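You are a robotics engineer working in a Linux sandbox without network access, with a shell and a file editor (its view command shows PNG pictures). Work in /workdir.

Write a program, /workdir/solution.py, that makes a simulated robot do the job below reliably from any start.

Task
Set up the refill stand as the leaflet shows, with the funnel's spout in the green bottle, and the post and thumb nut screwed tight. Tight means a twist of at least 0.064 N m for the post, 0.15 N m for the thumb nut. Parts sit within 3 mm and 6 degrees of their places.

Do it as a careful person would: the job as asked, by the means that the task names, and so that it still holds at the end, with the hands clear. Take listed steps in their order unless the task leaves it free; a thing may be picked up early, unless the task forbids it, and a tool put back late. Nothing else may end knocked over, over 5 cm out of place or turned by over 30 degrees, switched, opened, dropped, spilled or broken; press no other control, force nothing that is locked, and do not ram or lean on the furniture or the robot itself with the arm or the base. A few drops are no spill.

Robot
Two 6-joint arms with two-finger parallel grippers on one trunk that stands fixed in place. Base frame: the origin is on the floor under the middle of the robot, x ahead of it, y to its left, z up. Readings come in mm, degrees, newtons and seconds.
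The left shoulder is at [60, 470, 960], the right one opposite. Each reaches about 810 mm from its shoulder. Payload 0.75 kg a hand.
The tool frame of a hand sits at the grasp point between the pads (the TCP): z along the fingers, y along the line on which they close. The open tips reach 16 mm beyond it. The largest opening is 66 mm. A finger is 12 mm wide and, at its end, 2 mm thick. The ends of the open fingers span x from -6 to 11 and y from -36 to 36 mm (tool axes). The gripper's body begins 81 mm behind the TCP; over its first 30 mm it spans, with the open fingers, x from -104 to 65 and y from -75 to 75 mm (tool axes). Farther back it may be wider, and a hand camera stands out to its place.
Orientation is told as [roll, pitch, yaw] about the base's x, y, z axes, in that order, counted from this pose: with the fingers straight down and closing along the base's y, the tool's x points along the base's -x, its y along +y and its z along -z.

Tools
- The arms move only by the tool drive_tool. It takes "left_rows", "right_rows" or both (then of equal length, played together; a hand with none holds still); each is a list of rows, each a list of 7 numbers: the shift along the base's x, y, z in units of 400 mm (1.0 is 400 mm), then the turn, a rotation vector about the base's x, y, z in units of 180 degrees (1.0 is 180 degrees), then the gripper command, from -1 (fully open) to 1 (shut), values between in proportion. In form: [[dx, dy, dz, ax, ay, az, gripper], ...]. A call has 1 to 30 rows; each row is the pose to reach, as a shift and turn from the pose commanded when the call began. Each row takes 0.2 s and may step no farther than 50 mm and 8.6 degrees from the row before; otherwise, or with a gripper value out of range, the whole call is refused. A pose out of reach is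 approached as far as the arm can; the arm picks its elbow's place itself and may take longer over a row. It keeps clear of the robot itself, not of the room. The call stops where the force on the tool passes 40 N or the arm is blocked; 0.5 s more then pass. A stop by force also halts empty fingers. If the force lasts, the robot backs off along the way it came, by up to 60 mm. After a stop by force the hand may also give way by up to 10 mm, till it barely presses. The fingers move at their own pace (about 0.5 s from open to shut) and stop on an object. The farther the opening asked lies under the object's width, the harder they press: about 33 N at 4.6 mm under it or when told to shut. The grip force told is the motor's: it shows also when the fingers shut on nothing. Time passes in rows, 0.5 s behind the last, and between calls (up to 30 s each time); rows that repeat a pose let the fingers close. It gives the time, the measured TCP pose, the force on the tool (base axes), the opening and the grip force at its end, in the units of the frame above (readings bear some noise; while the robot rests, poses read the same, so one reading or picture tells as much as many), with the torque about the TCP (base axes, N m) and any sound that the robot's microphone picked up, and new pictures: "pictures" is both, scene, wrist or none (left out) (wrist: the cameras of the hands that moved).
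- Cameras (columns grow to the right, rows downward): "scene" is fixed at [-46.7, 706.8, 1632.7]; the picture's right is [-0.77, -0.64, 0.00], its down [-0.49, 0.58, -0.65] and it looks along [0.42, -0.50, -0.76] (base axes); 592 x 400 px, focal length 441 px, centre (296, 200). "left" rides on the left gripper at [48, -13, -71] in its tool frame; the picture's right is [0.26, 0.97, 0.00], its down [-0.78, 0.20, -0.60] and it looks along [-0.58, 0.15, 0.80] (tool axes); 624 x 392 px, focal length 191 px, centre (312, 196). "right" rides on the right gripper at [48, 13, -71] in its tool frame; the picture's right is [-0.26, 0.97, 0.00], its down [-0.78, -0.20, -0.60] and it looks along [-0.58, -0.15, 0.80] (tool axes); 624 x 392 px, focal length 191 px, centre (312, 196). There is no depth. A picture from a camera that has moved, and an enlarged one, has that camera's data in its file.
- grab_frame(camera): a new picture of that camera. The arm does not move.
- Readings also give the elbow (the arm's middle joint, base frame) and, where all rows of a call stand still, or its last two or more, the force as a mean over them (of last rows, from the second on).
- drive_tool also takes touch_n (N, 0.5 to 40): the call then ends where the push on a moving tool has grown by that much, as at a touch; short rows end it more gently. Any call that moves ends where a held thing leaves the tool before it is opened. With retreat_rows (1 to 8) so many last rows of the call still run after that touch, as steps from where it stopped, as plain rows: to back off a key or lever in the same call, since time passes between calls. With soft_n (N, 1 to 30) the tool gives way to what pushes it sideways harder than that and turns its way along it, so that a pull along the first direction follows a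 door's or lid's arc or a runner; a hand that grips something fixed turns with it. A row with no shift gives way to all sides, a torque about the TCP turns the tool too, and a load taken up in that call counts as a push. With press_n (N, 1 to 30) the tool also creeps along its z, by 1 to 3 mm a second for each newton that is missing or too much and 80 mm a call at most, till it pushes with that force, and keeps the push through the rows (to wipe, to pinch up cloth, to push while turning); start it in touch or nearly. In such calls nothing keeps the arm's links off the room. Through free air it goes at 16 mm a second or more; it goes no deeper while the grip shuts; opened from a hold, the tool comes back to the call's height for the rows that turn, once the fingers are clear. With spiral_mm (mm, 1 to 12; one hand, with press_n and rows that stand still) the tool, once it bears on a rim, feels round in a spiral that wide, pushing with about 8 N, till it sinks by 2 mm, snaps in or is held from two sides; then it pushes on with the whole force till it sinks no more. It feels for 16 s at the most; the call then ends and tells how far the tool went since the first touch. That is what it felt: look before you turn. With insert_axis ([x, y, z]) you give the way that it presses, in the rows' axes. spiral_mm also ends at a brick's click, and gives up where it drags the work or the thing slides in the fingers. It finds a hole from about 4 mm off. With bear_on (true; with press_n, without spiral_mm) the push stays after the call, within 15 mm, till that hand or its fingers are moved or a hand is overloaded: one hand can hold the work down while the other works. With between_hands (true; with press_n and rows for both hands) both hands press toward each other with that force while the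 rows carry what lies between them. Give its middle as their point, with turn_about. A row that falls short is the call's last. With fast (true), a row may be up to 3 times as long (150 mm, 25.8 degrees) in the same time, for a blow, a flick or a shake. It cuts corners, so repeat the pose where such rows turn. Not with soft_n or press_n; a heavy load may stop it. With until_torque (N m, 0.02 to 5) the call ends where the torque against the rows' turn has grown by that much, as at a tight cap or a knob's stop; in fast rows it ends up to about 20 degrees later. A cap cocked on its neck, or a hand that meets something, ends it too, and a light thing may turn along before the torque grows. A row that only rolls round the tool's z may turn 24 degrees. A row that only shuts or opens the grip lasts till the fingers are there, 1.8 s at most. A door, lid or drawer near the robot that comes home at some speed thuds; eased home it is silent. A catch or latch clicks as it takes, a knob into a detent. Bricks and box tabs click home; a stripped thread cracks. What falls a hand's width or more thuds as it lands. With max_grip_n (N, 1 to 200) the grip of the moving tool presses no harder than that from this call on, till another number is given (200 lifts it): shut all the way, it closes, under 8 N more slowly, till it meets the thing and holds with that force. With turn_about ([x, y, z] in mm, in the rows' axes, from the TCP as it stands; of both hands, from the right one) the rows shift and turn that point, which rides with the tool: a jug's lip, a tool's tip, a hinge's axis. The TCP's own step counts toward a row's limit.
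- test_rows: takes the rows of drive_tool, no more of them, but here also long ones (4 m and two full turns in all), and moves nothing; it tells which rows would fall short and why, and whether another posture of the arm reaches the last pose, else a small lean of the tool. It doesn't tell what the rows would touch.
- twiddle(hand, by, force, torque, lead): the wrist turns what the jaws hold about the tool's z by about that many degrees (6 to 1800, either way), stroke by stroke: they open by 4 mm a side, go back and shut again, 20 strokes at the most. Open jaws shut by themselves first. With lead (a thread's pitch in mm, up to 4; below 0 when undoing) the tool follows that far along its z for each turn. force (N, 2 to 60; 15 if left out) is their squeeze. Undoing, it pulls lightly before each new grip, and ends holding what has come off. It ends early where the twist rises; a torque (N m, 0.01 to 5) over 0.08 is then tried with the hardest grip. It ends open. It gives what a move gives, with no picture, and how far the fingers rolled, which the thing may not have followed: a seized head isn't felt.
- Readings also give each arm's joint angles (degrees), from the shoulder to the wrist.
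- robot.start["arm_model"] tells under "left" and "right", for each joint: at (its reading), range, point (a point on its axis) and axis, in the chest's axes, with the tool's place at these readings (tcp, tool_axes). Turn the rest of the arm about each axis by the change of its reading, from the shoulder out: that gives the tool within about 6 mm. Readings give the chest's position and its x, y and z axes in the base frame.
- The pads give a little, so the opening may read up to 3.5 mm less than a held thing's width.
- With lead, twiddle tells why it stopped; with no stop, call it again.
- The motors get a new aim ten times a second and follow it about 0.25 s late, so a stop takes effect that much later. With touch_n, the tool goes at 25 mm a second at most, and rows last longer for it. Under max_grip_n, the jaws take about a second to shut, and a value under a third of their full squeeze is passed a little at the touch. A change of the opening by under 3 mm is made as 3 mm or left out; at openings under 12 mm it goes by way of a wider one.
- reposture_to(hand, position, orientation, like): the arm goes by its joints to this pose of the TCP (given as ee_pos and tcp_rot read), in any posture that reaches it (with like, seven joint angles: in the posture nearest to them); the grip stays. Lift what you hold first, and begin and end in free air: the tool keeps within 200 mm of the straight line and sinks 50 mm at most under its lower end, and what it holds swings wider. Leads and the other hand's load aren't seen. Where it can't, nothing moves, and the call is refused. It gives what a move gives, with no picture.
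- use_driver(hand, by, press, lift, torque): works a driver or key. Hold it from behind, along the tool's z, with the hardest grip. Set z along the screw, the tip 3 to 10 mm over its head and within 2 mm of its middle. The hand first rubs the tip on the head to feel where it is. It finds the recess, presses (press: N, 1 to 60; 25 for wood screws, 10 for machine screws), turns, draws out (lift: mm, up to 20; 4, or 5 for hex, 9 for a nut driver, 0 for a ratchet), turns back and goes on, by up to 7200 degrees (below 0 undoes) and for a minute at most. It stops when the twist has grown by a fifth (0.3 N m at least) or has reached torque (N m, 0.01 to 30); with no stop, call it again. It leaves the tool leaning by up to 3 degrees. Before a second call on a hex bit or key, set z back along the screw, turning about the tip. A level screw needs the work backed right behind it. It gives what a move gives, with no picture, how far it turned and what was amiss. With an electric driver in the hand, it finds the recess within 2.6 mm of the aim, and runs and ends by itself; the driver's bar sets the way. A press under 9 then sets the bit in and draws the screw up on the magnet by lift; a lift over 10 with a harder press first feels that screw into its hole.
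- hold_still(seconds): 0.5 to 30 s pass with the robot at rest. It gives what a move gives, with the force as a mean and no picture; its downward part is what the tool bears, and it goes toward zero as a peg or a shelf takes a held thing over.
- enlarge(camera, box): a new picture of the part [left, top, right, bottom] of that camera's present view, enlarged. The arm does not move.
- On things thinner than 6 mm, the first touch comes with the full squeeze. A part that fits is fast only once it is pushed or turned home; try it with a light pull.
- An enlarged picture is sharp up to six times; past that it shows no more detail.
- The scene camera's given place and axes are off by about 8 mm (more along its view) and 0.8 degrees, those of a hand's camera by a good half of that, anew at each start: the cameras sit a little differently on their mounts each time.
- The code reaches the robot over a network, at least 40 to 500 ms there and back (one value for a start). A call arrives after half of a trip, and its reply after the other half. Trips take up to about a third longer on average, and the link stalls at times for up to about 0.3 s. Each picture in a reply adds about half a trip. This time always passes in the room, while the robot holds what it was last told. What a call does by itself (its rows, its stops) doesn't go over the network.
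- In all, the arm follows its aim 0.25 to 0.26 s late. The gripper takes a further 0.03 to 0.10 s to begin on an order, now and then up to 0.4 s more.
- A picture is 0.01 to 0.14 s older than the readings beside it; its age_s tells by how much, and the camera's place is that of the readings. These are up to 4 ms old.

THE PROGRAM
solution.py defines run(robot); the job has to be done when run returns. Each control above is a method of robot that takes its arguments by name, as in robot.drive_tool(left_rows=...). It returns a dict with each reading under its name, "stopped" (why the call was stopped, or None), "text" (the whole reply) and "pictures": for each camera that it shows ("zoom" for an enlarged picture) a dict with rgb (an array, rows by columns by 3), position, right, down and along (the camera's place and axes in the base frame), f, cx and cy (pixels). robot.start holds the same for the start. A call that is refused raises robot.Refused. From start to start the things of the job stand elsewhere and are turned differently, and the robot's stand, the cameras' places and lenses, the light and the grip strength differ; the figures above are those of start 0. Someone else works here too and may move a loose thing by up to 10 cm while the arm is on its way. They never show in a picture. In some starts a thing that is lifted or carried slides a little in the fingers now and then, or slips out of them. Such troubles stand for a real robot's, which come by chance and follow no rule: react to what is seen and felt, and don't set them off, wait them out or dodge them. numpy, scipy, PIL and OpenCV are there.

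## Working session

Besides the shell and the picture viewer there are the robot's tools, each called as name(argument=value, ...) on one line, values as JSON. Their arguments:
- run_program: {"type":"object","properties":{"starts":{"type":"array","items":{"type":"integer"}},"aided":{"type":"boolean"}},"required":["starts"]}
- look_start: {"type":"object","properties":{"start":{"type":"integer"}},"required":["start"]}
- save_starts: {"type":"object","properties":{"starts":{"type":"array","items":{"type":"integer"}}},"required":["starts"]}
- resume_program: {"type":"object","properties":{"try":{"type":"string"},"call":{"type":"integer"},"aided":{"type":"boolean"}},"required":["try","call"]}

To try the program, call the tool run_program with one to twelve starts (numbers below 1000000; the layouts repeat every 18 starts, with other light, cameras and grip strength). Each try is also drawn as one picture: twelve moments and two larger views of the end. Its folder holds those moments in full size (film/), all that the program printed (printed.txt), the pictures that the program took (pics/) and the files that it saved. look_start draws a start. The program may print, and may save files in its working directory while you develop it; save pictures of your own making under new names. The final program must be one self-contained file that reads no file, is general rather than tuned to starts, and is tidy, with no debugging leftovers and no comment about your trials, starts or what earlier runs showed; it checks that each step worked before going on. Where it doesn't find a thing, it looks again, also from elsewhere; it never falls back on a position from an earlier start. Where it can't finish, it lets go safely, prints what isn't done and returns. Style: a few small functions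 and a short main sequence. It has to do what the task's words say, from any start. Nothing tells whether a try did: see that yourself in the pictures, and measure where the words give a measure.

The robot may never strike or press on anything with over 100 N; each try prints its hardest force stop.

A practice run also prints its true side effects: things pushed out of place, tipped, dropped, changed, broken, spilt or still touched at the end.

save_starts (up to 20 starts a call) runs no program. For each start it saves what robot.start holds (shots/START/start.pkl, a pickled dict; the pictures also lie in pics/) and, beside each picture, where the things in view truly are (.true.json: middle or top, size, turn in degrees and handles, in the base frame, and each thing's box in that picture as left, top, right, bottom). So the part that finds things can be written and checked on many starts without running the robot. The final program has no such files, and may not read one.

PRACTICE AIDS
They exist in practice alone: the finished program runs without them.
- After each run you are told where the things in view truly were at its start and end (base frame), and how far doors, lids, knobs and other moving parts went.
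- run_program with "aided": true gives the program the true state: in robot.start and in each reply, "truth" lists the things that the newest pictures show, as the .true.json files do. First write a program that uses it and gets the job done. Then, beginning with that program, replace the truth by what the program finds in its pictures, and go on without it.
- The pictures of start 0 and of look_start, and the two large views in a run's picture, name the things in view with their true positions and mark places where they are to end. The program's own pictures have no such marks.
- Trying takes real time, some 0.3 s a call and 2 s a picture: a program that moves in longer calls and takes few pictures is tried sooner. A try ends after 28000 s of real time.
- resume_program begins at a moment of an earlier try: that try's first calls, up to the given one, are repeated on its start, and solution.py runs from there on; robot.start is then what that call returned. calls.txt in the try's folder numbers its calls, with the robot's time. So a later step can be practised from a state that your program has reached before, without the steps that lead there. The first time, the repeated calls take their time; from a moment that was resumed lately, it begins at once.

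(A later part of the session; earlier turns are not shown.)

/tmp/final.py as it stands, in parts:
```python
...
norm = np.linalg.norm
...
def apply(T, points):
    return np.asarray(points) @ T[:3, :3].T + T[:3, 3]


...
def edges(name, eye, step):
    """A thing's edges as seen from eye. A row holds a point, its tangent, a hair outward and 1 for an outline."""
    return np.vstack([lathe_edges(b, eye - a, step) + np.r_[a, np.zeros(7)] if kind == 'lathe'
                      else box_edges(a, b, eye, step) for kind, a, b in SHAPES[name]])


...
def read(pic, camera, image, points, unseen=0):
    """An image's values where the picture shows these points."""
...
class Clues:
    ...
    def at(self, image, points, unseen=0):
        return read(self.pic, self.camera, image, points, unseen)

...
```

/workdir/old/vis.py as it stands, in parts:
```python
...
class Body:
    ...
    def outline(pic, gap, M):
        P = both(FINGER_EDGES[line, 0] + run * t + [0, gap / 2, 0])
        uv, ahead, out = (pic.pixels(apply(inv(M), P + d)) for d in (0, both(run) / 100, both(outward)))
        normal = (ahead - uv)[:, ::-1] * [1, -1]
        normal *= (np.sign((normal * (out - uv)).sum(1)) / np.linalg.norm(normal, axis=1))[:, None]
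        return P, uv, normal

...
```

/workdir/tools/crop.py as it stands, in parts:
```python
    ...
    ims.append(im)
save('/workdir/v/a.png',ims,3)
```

```bash
cd /workdir && cat > e.py <<'EOF'
from tools.sub import sub
sub('f','''        return 0.6 * along + 0.4 * (inside * (1 - 0.6 * outside)).mean(1) * weight.sum() if len(outline) else 0 * along, weight.sum()
''','''        if not len(outline):
            return 0 * along, weight.sum()
        return 0.6 * along + 0.4 * (inside * (1 - 0.6 * outside)).mean(1) * weight.sum(), weight.sum()
''')
sub('f','''        hair = outline[:, 6:9] / norm(outline[:, 6:9], axis=1, keepdims=True) * self.step / 1.5
        inside, outside = (self.at(self.colour, apply(T, outline[:, :3] + d) + shifts) for d in (-hair, hair))
''','''        inside, outside = (self.at(self.colour, apply(T, self.beside(outline, way)) + shifts) for way in (-1, 1))
''')
sub('f','''        e = e[e[:, 9] > 0]
        return self.at(self.colour, apply(T, e[:, :3] - e[:, 6:9] / norm(e[:, 6:9], axis=1, keepdims=True) * self.step / 1.5))
''','''        return self.at(self.colour, apply(T, self.beside(e[e[:, 9] > 0], -1)))
''')
sub('f','''    def support(self, T, shifts):''','''    def beside(self, e, way):
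        """Points just outside (way 1) or inside (way -1) of these edges."""
        return e[:, :3] + way * e[:, 6:9] / norm(e[:, 6:9], axis=1, keepdims=True) * self.step / 1.5

    def support(self, T, shifts):''')
sub('g_plan','''GRIPS = {'post': [(131, 12), (103, 12), (50, 12)], 'sleeve': [(106, 22), (85, 22), (40, 22)], 'cup': [(18, 58), (6, 58)],
         'bottle': [(68, 38), (52, 38), (22, 38)], 'ring arm': [(21, 28), (25, 28), (9, 28)], 'thumb nut': [(10.5, 28), (4, 28)],
         'funnel': [(78, 58), (41, 29.6)], 'strainer': [(19, 58), (4, 52)], 'lid': [(22.5, 18), (2, 46.6)]}
''','''GRIPS = {'post': [(131, 12), (103, 12), (50, 12)], 'sleeve': [(106, 22), (85, 22), (40, 22)],
         'cup': [(18, 58), (6, 58)], 'bottle': [(68, 38), (52, 38), (22, 38)],
         'ring arm': [(21, 28), (25, 28), (9, 28)], 'thumb nut': [(10.5, 28), (4, 28)],
         'funnel': [(78, 58), (41, 29.6)], 'strainer': [(19, 58), (4, 52)], 'lid': [(22.5, 18), (2, 46.6)]}
''')
sub('e','''(bend, soft), goal =''','''(bend, soft), goal =''')
EOF
python3 e.py && python3 tools/final.py && cp -r src old/src_v8 && python3 -c "import ast;ast.parse(open('solution.py').read())" && grep -n "soft" solution.py | head -20
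```

```text
1963 lines 97774 chars
130:    """For each newton pushed in this direction: how far the soft joints give, and the tool with them."""
319:        self.soft = cv2.GaussianBlur(np.sqrt(self.rgb.astype(np.float32) + 6) * 16, (0, 0), 0.7)
343:        colour = sum(sample(self.soft, line + k * along) for k in range(-2, 3)) / 5
387:    uv, grey = pics[0].pixels(apply(inv(nominal), P - shifts[:, None])), pics[0].soft.mean(2)
400:            d, loss='soft_l1').x
726:            (bend, soft), goal = bending(self.side, self.q, direction), min(gone + step, length + 2)
732:            force += min((goal - gone) / soft, 3) if step == 10 else 2.5
883:        soft = cv2.GaussianBlur(pic.soft, (0, 0), blur)
884:        gv, gu = np.gradient(3 * soft - 2 * soft.mean(2, keepdims=True), axis=(0, 1))
```

run_program(starts=[102,103,104,105,106,107,108,109,110,111,112,113], aided=false)

```text
start 102: the program ran to its end; ended at 1336 s after 914 calls; force stops 0; side effects: none; picture: runs/040_start102/film.png
truly, at the start (base frame, mm): stand foot middle [434.0, -105.0, 765.0], turned -158.0 degrees; spacer sleeve middle [478.0, -406.0, 815.0], turned -102.0 degrees; ring arm middle [418.0, -336.0, 771.0], turned -102.0 degrees; bottle cup middle [352.0, 227.0, 768.0], turned -85.0 degrees; refill bottle middle [465.0, 273.0, 802.0], turned 30.0 degrees; funnel middle [510.0, 165.0, 798.0], turned -63.0 degrees; strainer middle [408.0, 70.0, 766.0], turned 128.0 degrees; funnel lid middle [421.0, 175.0, 770.0], turned -85.0 degrees; post middle [499.0, -309.0, 839.0], turned -102.0 degrees; thumb nut middle [338.0, -347.0, 763.0], turned -129.0 degrees; funnel board middle [425.0, 175.0, 781.0], turned -85.0 degrees; post board middle [426.0, -338.0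, 775.0], turned -102.0 degrees; crumpled wet wipe middle [694.0, -226.0, 762.0], its own corners [[628.0, -187.0, 778.0], [660.0, -263.0, 753.0], [730.0, -280.0, 770.0], [719.0, -183.0, 753.0]], 54% lying open; refill stand leaflet middle [733.0, 111.0, 883.0], turned -87.0 degrees; fresh wet wipe middle [739.0, -341.0, 760.0], its own corners [[664.0, -323.0, 760.0], [664.0, -360.0, 760.0], [814.0, -360.0, 760.0], [814.0, -322.0, 760.0]], 65% lying open; pack of wet wipes middle [740.0, -342.0, 759.0]
truly, at the end (base frame, mm): stand foot middle [409.0, -140.0, 765.0], turned 166.0 degrees; spacer sleeve middle [458.0, -153.0, 825.0], turned 64.0 degrees; ring arm middle [415.0, -142.0, 899.0], turned 165.0 degrees; bottle cup middle [382.0, -134.0, 772.0], turned -80.0 degrees; refill bottle middle [381.0, -134.0, 810.0], turned 29.0 degrees; funnel middle [382.0, -133.0, 886.0], turned -150.0 degrees; strainer middle [382.0, -132.0, 928.0], turned 169.0 degrees; funnel lid middle [382.0, -131.0, 946.0], turned -167.0 degrees; post middle [457.0, -153.0, 849.0], turned -120.0 degrees; thumb nut middle [457.0, -153.0, 921.0], turned -83.0 degrees; post board middle [426.0, -338.0, 775.0], turned -102.0 degrees
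The stand is set up.

start 103: the program ran to its end; ended at 1955 s after 1430 calls; force stops 0; side effects: none; picture: runs/040_start103/film.png
truly, at the start (base frame, mm): stand foot middle [477.0, -136.0, 765.0], turned -70.0 degrees; spacer sleeve middle [511.0, -402.0, 815.0], turned -85.0 degrees; ring arm middle [444.0, -447.0, 771.0], turned 101.0 degrees; bottle cup middle [383.0, 210.0, 768.0], turned 119.0 degrees; refill bottle middle [604.0, 197.0, 769.0], turned 103.0 degrees; funnel middle [547.0, 23.0, 798.0], turned 141.0 degrees; strainer middle [456.0, 12.0, 766.0], turned -26.0 degrees; funnel lid middle [476.0, 111.0, 770.0], turned 84.0 degrees; post middle [501.0, -303.0, 839.0], turned -85.0 degrees; thumb nut middle [377.0, -461.0, 761.0], turned -39.0 degrees; funnel board middle [452.0, 121.0, 781.0], turned -89.0 degrees; post board middle [441.0, -354.0, 775.0], turned -85.0 degrees; refill stand leaflet middle [737.0, 96.0, 883.0], turned -97.0 degrees
truly, at the end (base frame, mm): stand foot middle [398.0, -113.0, 765.0], turned 69.0 degrees; spacer sleeve middle [380.0, -160.0, 825.0], turned 70.0 degrees; ring arm middle [395.0, -120.0, 899.0], turned 69.0 degrees; bottle cup middle [408.0, -87.0, 772.0], turned -148.0 degrees; refill bottle middle [408.0, -86.0, 810.0], turned -89.0 degrees; funnel middle [408.0, -88.0, 886.0], turned 180.0 degrees; strainer middle [409.0, -88.0, 928.0], turned -102.0 degrees; funnel lid middle [409.0, -87.0, 946.0], turned 6.0 degrees; post middle [380.0, -160.0, 849.0], turned 62.0 degrees; thumb nut middle [380.0, -160.0, 921.0], turned 107.0 degrees; post board middle [440.0, -354.0, 775.0], turned -85.0 degrees
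truly, parts that move: hand lotion flip lid turns from 0 (shut) to 150 (open) degrees: -0 at the start, -0 to -0 on the way, -0 at the end; foot talc flip lid turns from 0 (shut) to 150 (open) degrees: -0 at the start, -0 to -0 on the way, -0 at the end
Trying again: the ring arm is not where it was.
Trying again: the strainer does not go in.
Trying again: the strainer does not go in.
The stand is set up.

start 104: the program ran to its end; ended at 2355 s after 1972 calls; force stops 0; side effects: none; picture: runs/040_start104/film.png
truly, at the start (base frame, mm): stand foot middle [426.0, -72.0, 765.0], turned -89.0 degrees; spacer sleeve middle [398.0, -397.0, 815.0], turned -94.0 degrees; ring arm middle [327.0, -257.0, 771.0], turned 22.0 degrees; bottle cup middle [266.0, 199.0, 768.0], turned -74.0 degrees; refill bottle middle [412.0, 262.0, 802.0], turned -107.0 degrees; funnel middle [464.0, 108.0, 798.0], turned -170.0 degrees; strainer middle [372.0, 82.0, 766.0], turned 66.0 degrees; funnel lid middle [344.0, 161.0, 770.0], turned -74.0 degrees; post middle [405.0, -298.0, 839.0], turned -94.0 degrees; thumb nut middle [448.0, -320.0, 762.0], turned 169.0 degrees; funnel board middle [347.0, 162.0, 781.0], turned -74.0 degrees; refill stand leaflet middle [626.0, 133.0, 883.0], turned -87.0 degrees; post board middle [337.0, -338.0, 775.0], turned -94.0 degrees; crumpled wet wipe middle [594.0, -226.0, 762.0], its own corners [[528.0, -187.0, 778.0], [560.0, -263.0, 753.0], [630.0, -280.0, 770.0], [619.0, -183.0, 753.0]], 54% lying open
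truly, at the end (base frame, mm): stand foot middle [359.0, -143.0, 765.0], turned 173.0 degrees; spacer sleeve middle [409.0, -149.0, 825.0], turned 22.0 degrees; ring arm middle [327.0, -257.0, 771.0], turned 22.0 degrees; bottle cup middle [331.0, -138.0, 772.0], turned -98.0 degrees; refill bottle middle [243.0, -6.0, 796.0], turned -115.0 degrees; funnel middle [464.0, 108.0, 798.0], turned -170.0 degrees; strainer middle [372.0, 82.0, 766.0], turned 66.0 degrees; funnel lid middle [344.0, 161.0, 770.0], turned -74.0 degrees; post middle [408.0, -149.0, 849.0], turned -76.0 degrees; thumb nut middle [448.0, -320.0, 762.0], turned 169.0 degrees; post board middle [336.0, -338.0, 775.0], turned -94.0 degrees; funnel board middle [347.0, 162.0, 781.0], turned -74.0 degrees
Trying again: the left arm was stopped.
Trying again: the bottle does not go in.
Trying again: the bottle does not go in.
Trying again: the bottle does not go in.
Trying again: the bottle does not go in.
Trying again: the bottle does not go in.
Trying again: the bottle does not go in.
Trying again: the bottle does not go in.
Trying again: the bottle does not go in.
Not done: mount the bottle, mount the ring arm, mount the thumb nut, screw the thumb nut, mount the funnel, mount the strainer, mount the lid, inspect the stand.

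start 105: the program ran to its end; ended at 1190 s after 1000 calls; force stops 0; side effects: none; picture: runs/040_start105/film.png
truly, at the start (base frame, mm): stand foot middle [389.0, 40.0, 765.0], turned 19.0 degrees; spacer sleeve middle [420.0, -274.0, 815.0], turned -82.0 degrees; ring arm middle [359.0, -191.0, 771.0], turned -82.0 degrees; bottle cup middle [300.0, 332.0, 768.0], turned -98.0 degrees; refill bottle middle [424.0, 348.0, 802.0], turned 23.0 degrees; funnel middle [468.0, 206.0, 771.0], turned 119.0 degrees; strainer middle [281.0, 165.0, 766.0], turned -76.0 degrees; funnel lid middle [380.0, 267.0, 770.0], turned -102.0 degrees; post middle [406.0, -175.0, 839.0], turned -82.0 degrees; thumb nut middle [359.0, -294.0, 763.0], turned -44.0 degrees; funnel board middle [359.0, 264.0, 781.0], turned -98.0 degrees; post board middle [348.0, -228.0, 775.0], turned -82.0 degrees; crumpled wet wipe middle [594.0, -126.0, 762.0], its own corners [[528.0, -87.0, 778.0], [560.0, -163.0, 753.0], [630.0, -180.0, 770.0], [619.0, -83.0, 753.0]], 54% lying open; refill stand leaflet middle [645.0, 198.0, 883.0], turned -93.0 degrees; fresh wet wipe middle [640.0, -241.0, 760.0], its own corners [[564.0, -222.0, 760.0], [565.0, -260.0, 760.0], [715.0, -260.0, 760.0], [714.0, -222.0, 760.0]], 65% lying open; pack of wet wipes middle [640.0, -242.0, 759.0]
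truly, at the end (base frame, mm): stand foot middle [378.0, -8.0, 765.0], turned 43.0 degrees; spacer sleeve middle [342.0, -42.0, 825.0], turned 19.0 degrees; ring arm middle [373.0, -13.0, 899.0], turned 42.0 degrees; bottle cup middle [399.0, 11.0, 772.0], turned 2.0 degrees; refill bottle middle [399.0, 12.0, 810.0], turned -40.0 degrees; funnel middle [399.0, 11.0, 886.0], turned 35.0 degrees; strainer middle [399.0, 11.0, 928.0], turned -16.0 degrees; funnel lid middle [400.0, 11.0, 946.0], turned -36.0 degrees; post middle [342.0, -42.0, 849.0], turned 50.0 degrees; thumb nut middle [342.0, -42.0, 921.0], turned -177.0 degrees; funnel board middle [357.0, 265.0, 781.0], turned -99.0 degrees; post board middle [348.0, -228.0, 775.0], turned -82.0 degrees
The stand is set up.

start 106: the program ran to its end; ended at 1597 s after 935 calls; force stops 0; side effects: none; picture: runs/040_start106/film.png
truly, at the start (base frame, mm): stand foot middle [378.0, -69.0, 765.0], turned 17.0 degrees; spacer sleeve middle [417.0, -333.0, 815.0], turned -89.0 degrees; ring arm middle [352.0, -247.0, 771.0], turned -91.0 degrees; bottle cup middle [331.0, 291.0, 766.0], turned 8.0 degrees; refill bottle middle [421.0, 15.0, 780.0], turned -165.0 degrees; funnel middle [271.0, 170.0, 798.0], turned -2.0 degrees; strainer middle [295.0, 59.0, 765.0], turned -109.0 degrees; funnel lid middle [423.0, 258.0, 770.0], turned 71.0 degrees; post middle [416.0, -233.0, 839.0], turned -89.0 degrees; thumb nut middle [341.0, -342.0, 763.0], turned -27.0 degrees; funnel board middle [350.0, 175.0, 781.0], turned -90.0 degrees; post board middle [352.0, -279.0, 775.0], turned -89.0 degrees; refill stand leaflet middle [663.0, 69.0, 883.0], turned -90.0 degrees; crumpled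 wet wipe middle [594.0, -226.0, 762.0], its own corners [[528.0, -187.0, 778.0], [560.0, -263.0, 753.0], [630.0, -280.0, 770.0], [619.0, -183.0, 753.0]], 54% lying open; fresh wet wipe middle [640.0, -341.0, 760.0], its own corners [[564.0, -322.0, 760.0], [565.0, -360.0, 760.0], [715.0, -360.0, 760.0], [714.0, -322.0, 760.0]], 65% lying open; pack of wet wipes middle [640.0, -342.0, 759.0]
truly, at the end (base frame, mm): stand foot middle [363.0, -65.0, 765.0], turned 47.0 degrees; spacer sleeve middle [330.0, -101.0, 825.0], turned 45.0 degrees; ring arm middle [359.0, -69.0, 899.0], turned 47.0 degrees; bottle cup middle [383.0, -45.0, 772.0], turned -150.0 degrees; refill bottle middle [383.0, -46.0, 810.0], turned -17.0 degrees; funnel middle [384.0, -44.0, 886.0], turned 114.0 degrees; strainer middle [384.0, -45.0, 928.0], turned -100.0 degrees; funnel lid middle [385.0, -45.0, 946.0], turned -76.0 degrees; post middle [329.0, -101.0, 849.0], turned -92.0 degrees; thumb nut middle [329.0, -101.0, 921.0], turned -97.0 degrees; post board middle [351.0, -279.0, 775.0], turned -90.0 degrees; funnel board middle [350.0, 175.0, 781.0], turned -90.0 degrees
truly, parts that move: foot talc flip lid turns from 0 (shut) to 150 (open) degrees: -0 at the start, -0 to -0 on the way, -0 at the end
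The stand is set up.

start 107: the program ran to its end; ended at 1364 s after 1022 calls; force stops 0; side effects: none; picture: runs/040_start107/film.png
truly, at the start (base frame, mm): stand foot middle [436.0, -14.0, 765.0], turned -23.0 degrees; spacer sleeve middle [448.0, -311.0, 815.0], turned -99.0 degrees; ring arm middle [315.0, -341.0, 770.0], turned -29.0 degrees; bottle cup middle [323.0, 316.0, 768.0], turned 81.0 degrees; refill bottle middle [459.0, 305.0, 802.0], turned -105.0 degrees; funnel middle [507.0, 165.0, 770.0], turned -106.0 degrees; strainer middle [352.0, 115.0, 766.0], turned 110.0 degrees; funnel lid middle [378.0, 225.0, 770.0], turned -88.0 degrees; post middle [464.0, -213.0, 839.0], turned -99.0 degrees; thumb nut middle [512.0, -189.0, 762.0], turned -86.0 degrees; funnel board middle [382.0, 225.0, 781.0], turned -88.0 degrees; post board middle [392.0, -247.0, 775.0], turned -99.0 degrees; refill stand leaflet middle [692.0, 123.0, 883.0], turned -91.0 degrees
truly, at the end (base frame, mm): stand foot middle [367.0, -13.0, 765.0], turned 46.0 degrees; spacer sleeve middle [332.0, -49.0, 825.0], turned 161.0 degrees; ring arm middle [362.0, -18.0, 899.0], turned 46.0 degrees; bottle cup middle [387.0, 7.0, 772.0], turned 65.0 degrees; refill bottle middle [387.0, 6.0, 810.0], turned -158.0 degrees; funnel middle [387.0, 6.0, 886.0], turned 157.0 degrees; strainer middle [387.0, 6.0, 928.0], turned 144.0 degrees; funnel lid middle [386.0, 7.0, 946.0], turned 162.0 degrees; post middle [332.0, -49.0, 849.0], turned 58.0 degrees; thumb nut middle [332.0, -49.0, 921.0], turned -24.0 degrees; post board middle [390.0, -247.0, 775.0], turned -99.0 degrees; funnel board middle [381.0, 225.0, 781.0], turned -88.0 degrees
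truly, parts that move: foot talc flip lid turns from 0 (shut) to 150 (open) degrees: -0 at the start, -0 to -0 on the way, -0 at the end
Trying again: no hand can bring the thumb nut to its place.
Trying again: the thumb nut is not found.
The stand is set up.

start 108: the program ran to its end; ended at 1287 s after 996 calls; force stops 0; side effects: none; picture: runs/040_start108/film.png
truly, at the start (base frame, mm): stand foot middle [476.0, -78.0, 765.0], turned -34.0 degrees; spacer sleeve middle [511.0, -396.0, 815.0], turned -101.0 degrees; ring arm middle [440.0, -267.0, 771.0], turned -13.0 degrees; bottle cup middle [358.0, 284.0, 767.0], turned 124.0 degrees; refill bottle middle [444.0, 252.0, 802.0], turned 10.0 degrees; funnel middle [495.0, 86.0, 798.0], turned 38.0 degrees; strainer middle [523.0, 261.0, 766.0], turned 59.0 degrees; funnel lid middle [364.0, 82.0, 770.0], turned -75.0 degrees; post middle [530.0, -298.0, 839.0], turned -101.0 degrees; thumb nut middle [350.0, -367.0, 763.0], turned 123.0 degrees; funnel board middle [446.0, 177.0, 781.0], turned -85.0 degrees; post board middle [458.0, -330.0, 775.0], turned -101.0 degrees; refill stand leaflet middle [731.0, 194.0, 883.0], turned -80.0 degrees
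truly, at the end (base frame, mm): stand foot middle [426.0, -82.0, 765.0], turned 49.0 degrees; spacer sleeve middle [394.0, -120.0, 825.0], turned 101.0 degrees; ring arm middle [422.0, -87.0, 899.0], turned 48.0 degrees; bottle cup middle [445.0, -62.0, 772.0], turned 168.0 degrees; refill bottle middle [445.0, -62.0, 810.0], turned -140.0 degrees; funnel middle [445.0, -62.0, 886.0], turned 56.0 degrees; strainer middle [446.0, -63.0, 928.0], turned 120.0 degrees; funnel lid middle [446.0, -63.0, 946.0], turned 179.0 degrees; post middle [394.0, -120.0, 849.0], turned 39.0 degrees; thumb nut middle [394.0, -120.0, 921.0], turned -142.0 degrees; post board middle [458.0, -330.0, 775.0], turned -101.0 degrees
truly, parts that move: hand lotion flip lid turns from 0 (shut) to 150 (open) degrees: -0 at the start, -0 to -0 on the way, -0 at the end
Trying again: the foot is not where it was.
The stand is set up.

start 109: the program ran to its end; ended at 1085 s after 903 calls; force stops 0; side effects: none; picture: runs/040_start109/film.png
truly, at the start (base frame, mm): stand foot middle [484.0, -81.0, 765.0], turned 158.0 degrees; spacer sleeve middle [516.0, -389.0, 815.0], turned -99.0 degrees; ring arm middle [444.0, -339.0, 771.0], turned -93.0 degrees; bottle cup middle [371.0, 215.0, 768.0], turned -91.0 degrees; refill bottle middle [480.0, 250.0, 802.0], turned 12.0 degrees; funnel middle [546.0, 91.0, 792.0], turned 68.0 degrees; strainer middle [540.0, 174.0, 766.0], turned 171.0 degrees; funnel lid middle [433.0, 155.0, 770.0], turned -91.0 degrees; post middle [532.0, -290.0, 839.0], turned -99.0 degrees; thumb nut middle [378.0, -223.0, 763.0], turned -72.0 degrees; funnel board middle [437.0, 155.0, 781.0], turned -91.0 degrees; post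 board middle [461.0, -324.0, 775.0], turned -99.0 degrees
truly, at the end (base frame, mm): stand foot middle [418.0, -108.0, 765.0], turned 136.0 degrees; ring arm middle [422.0, -113.0, 899.0], turned 136.0 degrees; bottle cup middle [398.0, -89.0, 772.0], turned 161.0 degrees; refill bottle middle [398.0, -90.0, 810.0], turned -104.0 degrees; funnel middle [398.0, -89.0, 886.0], turned 53.0 degrees; strainer middle [399.0, -89.0, 928.0], turned -173.0 degrees; funnel lid middle [399.0, -89.0, 946.0], turned -57.0 degrees; post middle [454.0, -143.0, 849.0], turned 103.0 degrees; thumb nut middle [454.0, -143.0, 921.0], turned -5.0 degrees; post board middle [459.0, -325.0, 775.0], turned -99.0 degrees
truly, parts that move: foot talc flip lid turns from 0 (shut) to 150 (open) degrees: -0 at the start, -0 to -0 on the way, -0 at the end
Trying again: the lid is not where it was.
The stand is set up.

start 110: the program ran to its end; ended at 1330 s after 948 calls; force stops 0; side effects: none; picture: runs/040_start110/film.png
truly, at the start (base frame, mm): stand foot middle [392.0, -19.0, 765.0], turned -180.0 degrees; spacer sleeve middle [480.0, -275.0, 815.0], turned -87.0 degrees; ring arm middle [342.0, -280.0, 771.0], turned 99.0 degrees; bottle cup middle [326.0, 374.0, 768.0], turned -87.0 degrees; refill bottle middle [400.0, 364.0, 802.0], turned -177.0 degrees; funnel middle [472.0, 256.0, 798.0], turned 82.0 degrees; strainer middle [317.0, 188.0, 766.0], turned -34.0 degrees; funnel lid middle [483.0, 159.0, 769.0], turned -29.0 degrees; post middle [476.0, -175.0, 839.0], turned -87.0 degrees; thumb nut middle [316.0, -175.0, 763.0], turned -110.0 degrees; post board middle [413.0, -223.0, 775.0], turned -87.0 degrees; funnel board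 middle [377.0, 273.0, 781.0], turned -93.0 degrees; crumpled wet wipe middle [644.0, -126.0, 762.0], its own corners [[578.0, -87.0, 778.0], [610.0, -163.0, 753.0], [680.0, -180.0, 770.0], [669.0, -83.0, 753.0]], 54% lying open; fresh wet wipe middle [689.0, -241.0, 760.0], its own corners [[614.0, -223.0, 760.0], [614.0, -260.0, 760.0], [764.0, -260.0, 760.0], [764.0, -222.0, 760.0]], 65% lying open; pack of wet wipes middle [690.0, -242.0, 759.0]; plastic basket middle [723.0, -194.0, 788.0], turned -90.0 degrees
truly, at the end (base frame, mm): stand foot middle [337.0, -69.0, 765.0], turned 173.0 degrees; spacer sleeve middle [387.0, -75.0, 825.0], turned 86.0 degrees; ring arm middle [343.0, -69.0, 899.0], turned 173.0 degrees; bottle cup middle [309.0, -66.0, 772.0], turned -178.0 degrees; refill bottle middle [309.0, -66.0, 810.0], turned 172.0 degrees; funnel middle [309.0, -66.0, 886.0], turned 106.0 degrees; strainer middle [308.0, -66.0, 928.0], turned 121.0 degrees; funnel lid middle [308.0, -66.0, 946.0], turned -88.0 degrees; post middle [386.0, -75.0, 849.0], turned 147.0 degrees; thumb nut middle [386.0, -75.0, 921.0], turned -86.0 degrees; funnel board middle [377.0, 273.0, 781.0], turned -93.0 degrees; post board middle [413.0, -224.0, 775.0], turned -87.0 degrees
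truly, parts that move: hand lotion flip lid turns from 0 (shut) to 150 (open) degrees: -0 at the start, -0 to -0 on the way, -0 at the end
The stand is set up.

start 111: the program ran to its end; ended at 1097 s after 816 calls; force stops 0; side effects: none; picture: runs/040_start111/film.png
truly, at the start (base frame, mm): stand foot middle [296.0, -90.0, 765.0], turned 168.0 degrees; spacer sleeve middle [363.0, -364.0, 815.0], turned -84.0 degrees; ring arm middle [285.0, -246.0, 771.0], turned 82.0 degrees; bottle cup middle [247.0, 281.0, 767.0], turned -167.0 degrees; refill bottle middle [326.0, 208.0, 802.0], turned -74.0 degrees; funnel middle [362.0, 78.0, 798.0], turned -116.0 degrees; strainer middle [267.0, 83.0, 766.0], turned 137.0 degrees; funnel lid middle [241.0, 194.0, 770.0], turned 82.0 degrees; post middle [352.0, -265.0, 839.0], turned -84.0 degrees; thumb nut middle [272.0, -406.0, 763.0], turned 124.0 degrees; funnel board middle [280.0, 171.0, 781.0], turned -84.0 degrees; refill stand leaflet middle [583.0, 141.0, 883.0], turned -85.0 degrees; post board middle [292.0, -317.0, 775.0], turned -84.0 degrees; crumpled wet wipe middle [544.0, -226.0, 762.0], its own corners [[478.0, -187.0, 778.0], [510.0, -263.0, 753.0], [580.0, -280.0, 770.0], [569.0, -183.0, 753.0]], 54% lying open; fresh wet wipe middle [589.0, -341.0, 760.0], its own corners [[514.0, -323.0, 760.0], [514.0, -360.0, 760.0], [664.0, -360.0, 760.0], [664.0, -322.0, 760.0]], 65% lying open; pack of wet wipes middle [590.0, -342.0, 759.0]
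truly, at the end (base frame, mm): stand foot middle [298.0, -92.0, 765.0], turned 167.0 degrees; spacer sleeve middle [347.0, -103.0, 825.0], turned -78.0 degrees; ring arm middle [304.0, -93.0, 899.0], turned 166.0 degrees; bottle cup middle [271.0, -86.0, 772.0], turned -63.0 degrees; refill bottle middle [272.0, -86.0, 810.0], turned -160.0 degrees; funnel middle [271.0, -85.0, 886.0], turned -117.0 degrees; strainer middle [272.0, -85.0, 928.0], turned 134.0 degrees; funnel lid middle [272.0, -86.0, 946.0], turned -155.0 degrees; post middle [347.0, -103.0, 849.0], turned 155.0 degrees; thumb nut middle [347.0, -103.0, 921.0], turned 62.0 degrees; post board middle [292.0, -317.0, 775.0], turned -84.0 degrees; funnel board middle [280.0, 171.0, 781.0], turned -84.0 degrees
truly, parts that move: foot talc flip lid turns from 0 (shut) to 150 (open) degrees: -0 at the start, -0 to -0 on the way, -0 at the end
The stand is set up.

start 112: the program ran to its end; ended at 1092 s after 884 calls; force stops 0; side effects: none; picture: runs/040_start112/film.png
truly, at the start (base frame, mm): stand foot middle [462.0, -84.0, 765.0], turned 41.0 degrees; spacer sleeve middle [500.0, -361.0, 815.0], turned -90.0 degrees; ring arm middle [395.0, -384.0, 771.0], turned 100.0 degrees; bottle cup middle [346.0, 281.0, 768.0], turned -90.0 degrees; refill bottle middle [430.0, 270.0, 802.0], turned -113.0 degrees; funnel middle [524.0, 119.0, 771.0], turned -67.0 degrees; strainer middle [337.0, 131.0, 766.0], turned -90.0 degrees; funnel lid middle [400.0, 189.0, 770.0], turned -90.0 degrees; post middle [500.0, -261.0, 839.0], turned -90.0 degrees; thumb nut middle [348.0, -248.0, 763.0], turned 85.0 degrees; funnel board middle [404.0, 189.0, 781.0], turned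 -90.0 degrees; post board middle [435.0, -307.0, 775.0], turned -90.0 degrees
truly, at the end (base frame, mm): stand foot middle [442.0, -66.0, 765.0], turned 46.0 degrees; spacer sleeve middle [408.0, -102.0, 825.0], turned 112.0 degrees; ring arm middle [438.0, -71.0, 899.0], turned 45.0 degrees; bottle cup middle [462.0, -47.0, 772.0], turned 132.0 degrees; refill bottle middle [462.0, -47.0, 810.0], turned 91.0 degrees; funnel middle [462.0, -47.0, 886.0], turned -92.0 degrees; strainer middle [462.0, -47.0, 928.0], turned -47.0 degrees; funnel lid middle [462.0, -47.0, 946.0], turned -154.0 degrees; post middle [407.0, -102.0, 849.0], turned -104.0 degrees; thumb nut middle [407.0, -102.0, 921.0], turned -59.0 degrees; post board middle [435.0, -307.0, 775.0], turned -90.0 degrees; funnel board middle [403.0, 190.0, 781.0], turned -90.0 degrees
truly, parts that move: foot talc flip lid turns from 0 (shut) to 150 (open) degrees: -0 at the start, -0 to -0 on the way, -0 at the end
The stand is set up.

start 113: the program ran to its end; ended at 1010 s after 817 calls; force stops 0; side effects: none; picture: runs/040_start113/film.png
truly, at the start (base frame, mm): stand foot middle [398.0, -156.0, 765.0], turned 98.0 degrees; spacer sleeve middle [428.0, -443.0, 815.0], turned -94.0 degrees; ring arm middle [272.0, -489.0, 770.0], turned -84.0 degrees; bottle cup middle [296.0, 172.0, 768.0], turned -107.0 degrees; refill bottle middle [398.0, 243.0, 769.0], turned -2.0 degrees; funnel middle [474.0, 13.0, 770.0], turned -108.0 degrees; strainer middle [281.0, -31.0, 766.0], turned -94.0 degrees; funnel lid middle [351.0, 76.0, 770.0], turned -91.0 degrees; post middle [434.0, -343.0, 839.0], turned -94.0 degrees; thumb nut middle [349.0, -383.0,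 763.0], turned 112.0 degrees; funnel board middle [354.0, 76.0, 781.0], turned -91.0 degrees; refill stand leaflet middle [627.0, 69.0, 883.0], turned -87.0 degrees; post board middle [366.0, -384.0, 775.0], turned -94.0 degrees; crumpled wet wipe middle [594.0, -326.0, 762.0], its own corners [[528.0, -287.0, 778.0], [560.0, -363.0, 753.0], [630.0, -380.0, 770.0], [619.0, -283.0, 753.0]], 54% lying open; fresh wet wipe middle [640.0, -441.0, 760.0], its own corners [[564.0, -422.0, 760.0], [565.0, -460.0, 760.0], [715.0, -460.0, 760.0], [714.0, -422.0, 760.0]], 65% lying open; pack of wet wipes middle [640.0, -442.0, 759.0]
truly, at the end (base frame, mm): stand foot middle [332.0, -167.0, 765.0], turned 97.0 degrees; spacer sleeve middle [338.0, -217.0, 825.0], turned 147.0 degrees; ring arm middle [332.0, -174.0, 899.0], turned 97.0 degrees; bottle cup middle [328.0, -140.0, 772.0], turned 138.0 degrees; refill bottle middle [328.0, -141.0, 810.0], turned -152.0 degrees; funnel middle [329.0, -139.0, 886.0], turned -152.0 degrees; strainer middle [329.0, -139.0, 928.0], turned 171.0 degrees; funnel lid middle [330.0, -139.0, 946.0], turned -143.0 degrees; post middle [338.0, -217.0, 849.0], turned 118.0 degrees; thumb nut middle [338.0, -217.0, 921.0], turned 115.0 degrees; post board middle [366.0, -384.0, 775.0], turned -94.0 degrees
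truly, parts that move: night lotion flip lid turns from 0 (shut) to 150 (open) degrees: -0 at the start, -0 to -0 on the way, -0 at the end; elbow rub flip lid turns from 0 (shut) to 150 (open) degrees: -0 at the start, -0 to -0 on the way, -0 at the end; foot talc flip lid turns from 0 (shut) to 150 (open) degrees: -0 at the start, -0 to -0 on the way, -0 at the end; hand lotion flip lid turns from 0 (shut) to 150 (open) degrees: -0 at the start, -0 to -0 on the way, -0 at the end
The stand is set up.
```

```bash
cd /workdir; cp solution.py old/final_040.py; ls runs/040_start104 | head; ls runs/040_start104/pics | wc -l; head -c 1500 runs/040_start104/calls.txt; grep -n -i "stop\|force" runs/040_start104/calls.txt | head -20 | cut -c1-300
```

```text
calls.txt
film
film.png
pics
printed.txt
solution.py
1056
1 0.9 s reposture_to
2 1.8 s reposture_to
3 4.9 s drive_tool
4 7.6 s drive_tool
5 8.8 s hold_still
6 9.0 s grab_frame
7 9.3 s enlarge
8 11.0 s hold_still
9 11.2 s grab_frame
10 12.6 s drive_tool
11 13.8 s hold_still
12 14.0 s grab_frame
13 16.4 s drive_tool
14 17.6 s hold_still
15 17.8 s grab_frame
16 21.0 s drive_tool
17 22.2 s hold_still
18 22.4 s grab_frame
19 25.2 s drive_tool
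20 26.4 s hold_still
21 26.6 s grab_frame
22 32.1 s drive_tool
23 34.8 s drive_tool
24 36.0 s hold_still
25 36.2 s grab_frame
26 36.5 s enlarge
27 38.2 s hold_still
28 38.4 s grab_frame
29 39.8 s drive_tool
30 41.0 s hold_still
31 41.2 s grab_frame
32 43.4 s drive_tool
33 44.6 s hold_still
34 44.8 s grab_frame
35 47.8 s drive_tool
36 49.0 s hold_still
37 49.2 s grab_frame
38 52.2 s drive_tool
39 53.4 s hold_still
40 53.6 s grab_frame
41 84.9 s drive_tool
42 88.3 s drive_tool
43 89.5 s hold_still
44 89.7 s grab_frame
45 90.0 s enlarge
46 91.8 s drive_tool
47 92.9 s hold_still
48 93.1 s grab_frame
49 93.4 s enlarge
50 95.2 s drive_tool
51 96.7 s drive_tool
52 98.2 s drive_tool
53 99.7 s drive_tool
54 101.2 s drive_tool
55 102.8 s drive_tool
56 104.2 s drive_tool
57 105.8 s drive_tool
58 107.3 s drive_tool
59 108.8 s drive_tool
60 110.3 s drive_tool
61 111.8 s drive_tool
62 112.8 s reposture_to
63 114.5 s drive_tool
64 115.7 s hold_still
65 115.9 s grab_frame
66 116.2 s enlarge
67 118.1 s drive_tool
68 120.9 s drive_tool
69 122.1 s hold_still
70 122.3 s grab_frame
71 122.6 s enlarge
72 124.5 s drive_to
```

View /workdir/runs/040_start104/film.png

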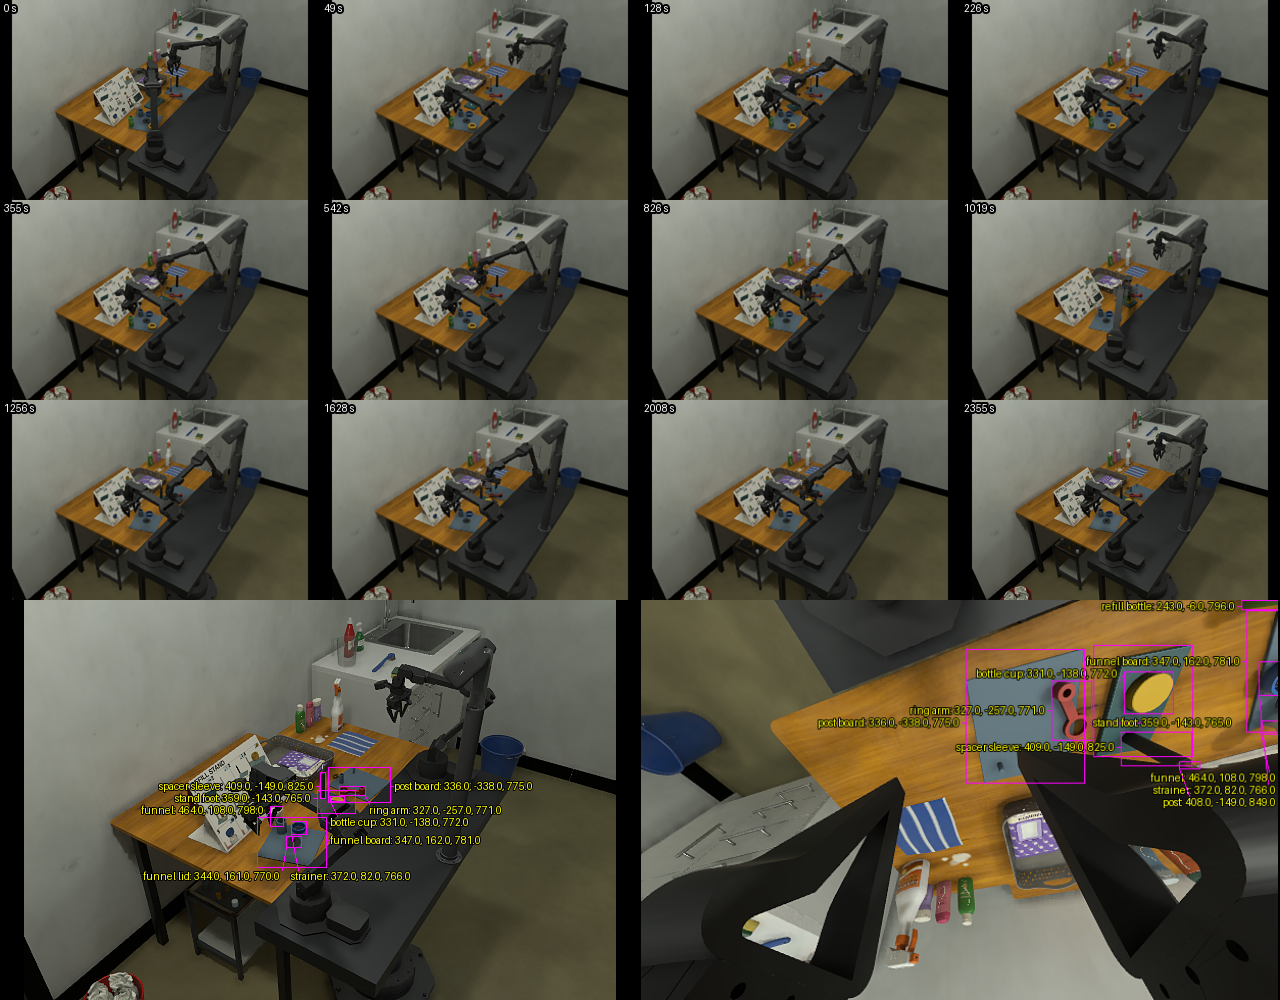

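```bash
cd /workdir && cat runs/040_start104/printed.txt | head -20; ls runs/040_start104/pics | head -8; python3 - <<'EOF'
import re
L=[l.split() for l in open('/workdir/runs/040_start104/calls.txt')]
prev=0
for l in L:
    try: t=float(l[1])
    except: continue
    if t-prev>7 or l[3]=='reposture_to': print(l[0],t,round(t-prev,1),l[3],end=' | ')
    prev=t
EOF
cat runs/040_start104/pics/$(ls runs/040_start104/pics | grep json | sed -n 20p)
```

```text
Trying again: the left arm was stopped.
Trying again: the bottle does not go in.
Trying again: the bottle does not go in.
Trying again: the bottle does not go in.
Trying again: the bottle does not go in.
Trying again: the bottle does not go in.
Trying again: the bottle does not go in.
Trying again: the bottle does not go in.
Trying again: the bottle does not go in.
Not done: mount the bottle, mount the ring arm, mount the thumb nut, screw the thumb nut, mount the funnel, mount the strainer, mount the lid, inspect the stand.
000_left.json
000_left.png
000_right.json
000_right.png
000_scene.json
000_scene.png
007_left.json
007_left.png
1 0.9 0.9 reposture_to | 2 1.8 0.9 reposture_to | 41 84.9 31.3 drive_tool | 62 112.8 1.0 reposture_to | 87 140.5 0.9 reposture_to | 119 179.2 1.0 reposture_to | 149 215.5 0.9 reposture_to | 176 253.2 1.0 reposture_to | 202 290.8 0.9 reposture_to | 208 302.8 7.6 drive_tool | 342 460.0 0.9 reposture_to | 387 508.2 0.9 reposture_to | 440 575.8 7.2 drive_tool | 508 662.3 7.8 drive_tool | 529 688.0 0.9 reposture_to | 543 742.9 34.6 drive_tool | 586 805.8 7.5 drive_tool | 609 841.3 11.0 drive_tool | 958 1242.0 7.1 drive_tool | 975 1267.6 7.3 drive_tool | 1132 1434.0 7.1 drive_tool | 1306 1627.9 7.2 drive_tool | 1472 1810.8 7.4 drive_tool | 1493 1839.3 7.2 drive_tool | 1646 2001.2 7.1 drive_tool |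 {"position": [449.1, -124.2, 857.7], "right": [0.1803, 0.9822, -0.0522], "down": [0.7802, -0.1105, 0.6158], "along": [0.5991, -0.1517, -0.7862], "f": 190.8, "cx": 312.0, "cy": 196.0, "age_s": 0.035}
```

```bash
cd /workdir && ls runs/040_start104/pics | grep png | awk -F_ '$1>=505 && $1<=640' | tr '\n' ' '; sed -n 505,612p runs/040_start104/calls.txt | awk '{printf "%s:%s ",$1,substr($4,1,3)}'
```

```text
545_right.png 546_zoom.png 551_right.png 552_zoom.png 557_left.png 558_zoom.png 564_left.png 565_zoom.png 572_left.png 573_zoom.png 582_left.png 585_left.png 588_left.png 592_left.png 593_zoom.png 599_left.png 600_zoom.png 607_left.png 608_zoom.png 611_left.png 612_zoom.png 617_right.png 618_zoom.png 623_right.png 624_zoom.png 632_right.png 633_zoom.png 637_right.png 638_zoom.png 505:hol 506:gra 507:enl 508:dri 509:dri 510:dri 511:hol 512:gra 513:enl 514:dri 515:dri 516:dri 517:hol 518:gra 519:enl 520:dri 521:dri 522:dri 523:hol 524:dri 525:hol 526:gra 527:enl 528:dri 529:rep 530:hol 531:hol 532:dri 533:dri 534:dri 535:hol 536:gra 537:dri 538:hol 539:gra 540:dri 541:hol 542:gra 543:dri 544:hol 545:gra 546:enl 547:dri 548:dri 549:dri 550:dri 551:hol 552:gra 553:enl 554:dri 555:dri 556:dri 557:hol 558:dri 559:hol 560:gra 561:enl 562:dri 563:hol 564:gra 565:enl 566:dri 567:dri 568:dri 569:hol 570:gra 571:enl 572:dri 573:dri 574:hol 575:gra 576:enl 577:dri 578:dri 579:hol 580:dri 581:dri 582:dri 583:hol 584:gra 585:enl 586:dri 587:dri 588:hol 589:gra 590:enl 591:dri 592:hol 593:gra 594:enl 595:dri 596:dri 597:dri 598:dri 599:dri 600:hol 601:gra 602:enl 603:dri 604:dri 605:dri 606:hol 607:gra 608:enl 609:dri 610:dri 611:dri 612:hol 
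```

```bash
cd /workdir && cat > tools/pics.py <<'EOF'
"""pics.py RUN:START call call ... -> v/a.png : the program's own pictures at these calls (a-b: all zooms/wides in the range)"""
import sys,glob,os,cv2,numpy as np
d='/workdir/runs/'+sys.argv[1].replace(':','_start')
calls=[int(l.split()[0]) for l in open(d+'/calls.txt') if l.split()[-1] in('grab_frame','enlarge')]
files=sorted((f for f in glob.glob(d+'/pics/*.png') if not os.path.basename(f).startswith('000')),key=lambda f:int(os.path.basename(f).split('_')[0]))
print(len(calls),len(files));m=dict(zip(calls,files));want=[]
for a in sys.argv[2:]:
    if '-' in a:
        lo,hi=a.rstrip('wz').split('-');want+=[c for c in calls if int(lo)<=c<=int(hi) and (a[-1] not in 'wz' or ('zoom' in m[c])==(a[-1]=='z'))]
    else: want.append(min(calls,key=lambda c:abs(c-int(a))))
n=len(want);cols=2 if n<=4 else 3 if n<=9 else 4;w=1248//cols;h=int(w*392/624);ims=[]
for c in want:
    im=cv2.resize(cv2.imread(m[c]),(w,h),interpolation=cv2.INTER_AREA);cv2.putText(im,'%d %s'%(c,os.path.basename(m[c])[:-4]),(4,16),0,.5,(0,255,255),1);ims.append(im)
ims+=[ims[0]*0]*(-n%cols)
cv2.imwrite('/workdir/v/a.png',np.vstack([np.hstack(ims[i:i+cols]) for i in range(0,len(ims),cols)]))
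EOF
python3 tools/pics.py 040:104 512 513 519 526 527 536 539 546 553 561 571 576 585 594 602 608
```

```text
525 525
```

View /workdir/v/a.png

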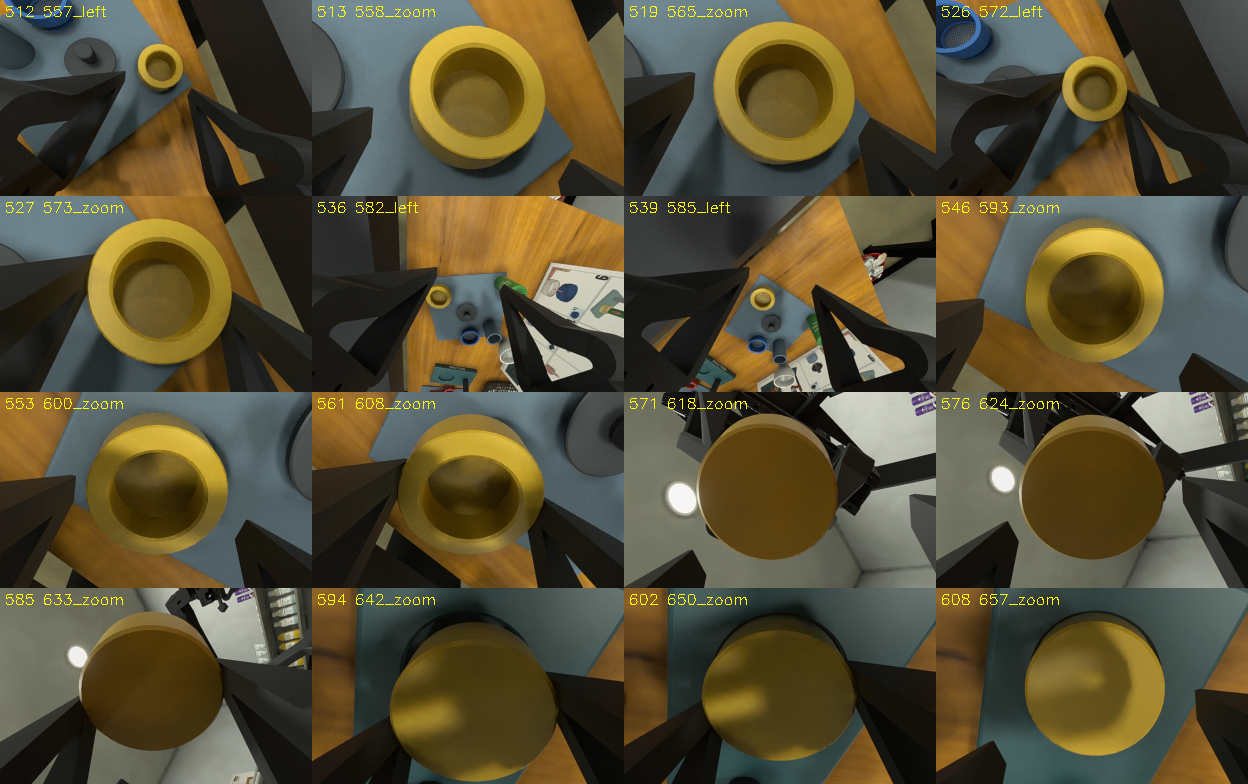

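```bash
cd /workdir && cat > solution.py <<'EOF'
def run(robot):
    print(robot.start['text'])
    print(robot.hold_still(seconds=.5)['left_finger_gap'])
EOF
```

```text
(no output)
```

resume_program(try="040_start104", call=528, aided=true)

```text
start 104: the program ran to its end; ended at 688 s after 1 calls; force stops 0; side effects: none; picture: runs/041_start104/film.png
truly, at the start (base frame, mm): stand foot middle [426.0, -72.0, 765.0], turned -89.0 degrees; spacer sleeve middle [398.0, -397.0, 815.0], turned -94.0 degrees; ring arm middle [327.0, -257.0, 771.0], turned 22.0 degrees; bottle cup middle [266.0, 199.0, 768.0], turned -74.0 degrees; refill bottle middle [412.0, 262.0, 802.0], turned -107.0 degrees; funnel middle [464.0, 108.0, 798.0], turned -170.0 degrees; strainer middle [372.0, 82.0, 766.0], turned 66.0 degrees; funnel lid middle [344.0, 161.0, 770.0], turned -74.0 degrees; post middle [405.0, -298.0, 839.0], turned -94.0 degrees; thumb nut middle [448.0, -320.0, 762.0], turned 169.0 degrees; funnel board middle [347.0, 162.0, 781.0], turned -74.0 degrees; refill stand leaflet middle [626.0, 133.0, 883.0], turned -87.0 degrees; post board middle [337.0, -338.0, 775.0], turned -94.0 degrees; crumpled wet wipe middle [594.0, -226.0, 762.0], its own corners [[528.0, -187.0, 778.0], [560.0, -263.0, 753.0], [630.0, -280.0, 770.0], [619.0, -183.0, 753.0]], 54% lying open
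truly, at the end (base frame, mm): stand foot middle [358.0, -143.0, 765.0], turned 173.0 degrees; spacer sleeve middle [408.0, -149.0, 825.0], turned 22.0 degrees; ring arm middle [327.0, -257.0, 771.0], turned 22.0 degrees; bottle cup middle [265.0, 200.0, 768.0], turned -69.0 degrees; refill bottle middle [412.0, 262.0, 802.0], turned -107.0 degrees; funnel middle [464.0, 108.0, 798.0], turned -170.0 degrees; strainer middle [372.0, 82.0, 766.0], turned 66.0 degrees; funnel lid middle [344.0, 161.0, 770.0], turned -74.0 degrees; post middle [408.0, -149.0, 849.0], turned -76.0 degrees; thumb nut middle [448.0, -320.0, 762.0], turned 169.0 degrees; funnel board middle [347.0, 162.0, 781.0], turned -74.0 degrees; refill stand leaflet middle [626.0, 133.0, 883.0], turned -87.0 degrees; post board middle [336.0, -338.0, 775.0], turned -94.0 degrees
time: 687.1
left_ee_pos: [292.5, 176.3, 871.1]
left_tcp_rot: [0.3, 41.3, 56.7]
left_force: [-1.4, 1.6, 0.5]
left_moment: [0.0, 0.09, -0.05]
left_finger_gap: 33.8
left_grasp_force: 0.0
left_joint angles: [31.0, 16.5, 0.0, 117.9, 49.8, 59.9, 55.9]
left_elbow: [182.0, 397.0, 1231.1]
right_ee_pos: [231.0, -453.8, 1071.6]
right_tcp_rot: [-3.6, -0.9, 0.3]
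right_force: [0.2, -0.1, -0.1]
right_moment: [-0.05, -0.04, 0.05]
right_finger_gap: 44.4
right_grasp_force: 0.2
right_joint angles: [9.7, -36.0, 0.0, 119.6, -3.7, 96.0, 8.9]
right_elbow: [-65.9, -490.9, 1238.0]
left joints allow a turn about the tool's z of: [230.0, -120.0]
chest position: [0.0, -0.0, 959.9]
chest axes: [[1.0, 0.0, 0.0], [0.0, 1.0, 0.0], [0.0, 0.0, 1.0]]
stopped in row 5 (left hand): the held thing left the tool; the commanded pose is now the measured one
0.0
```

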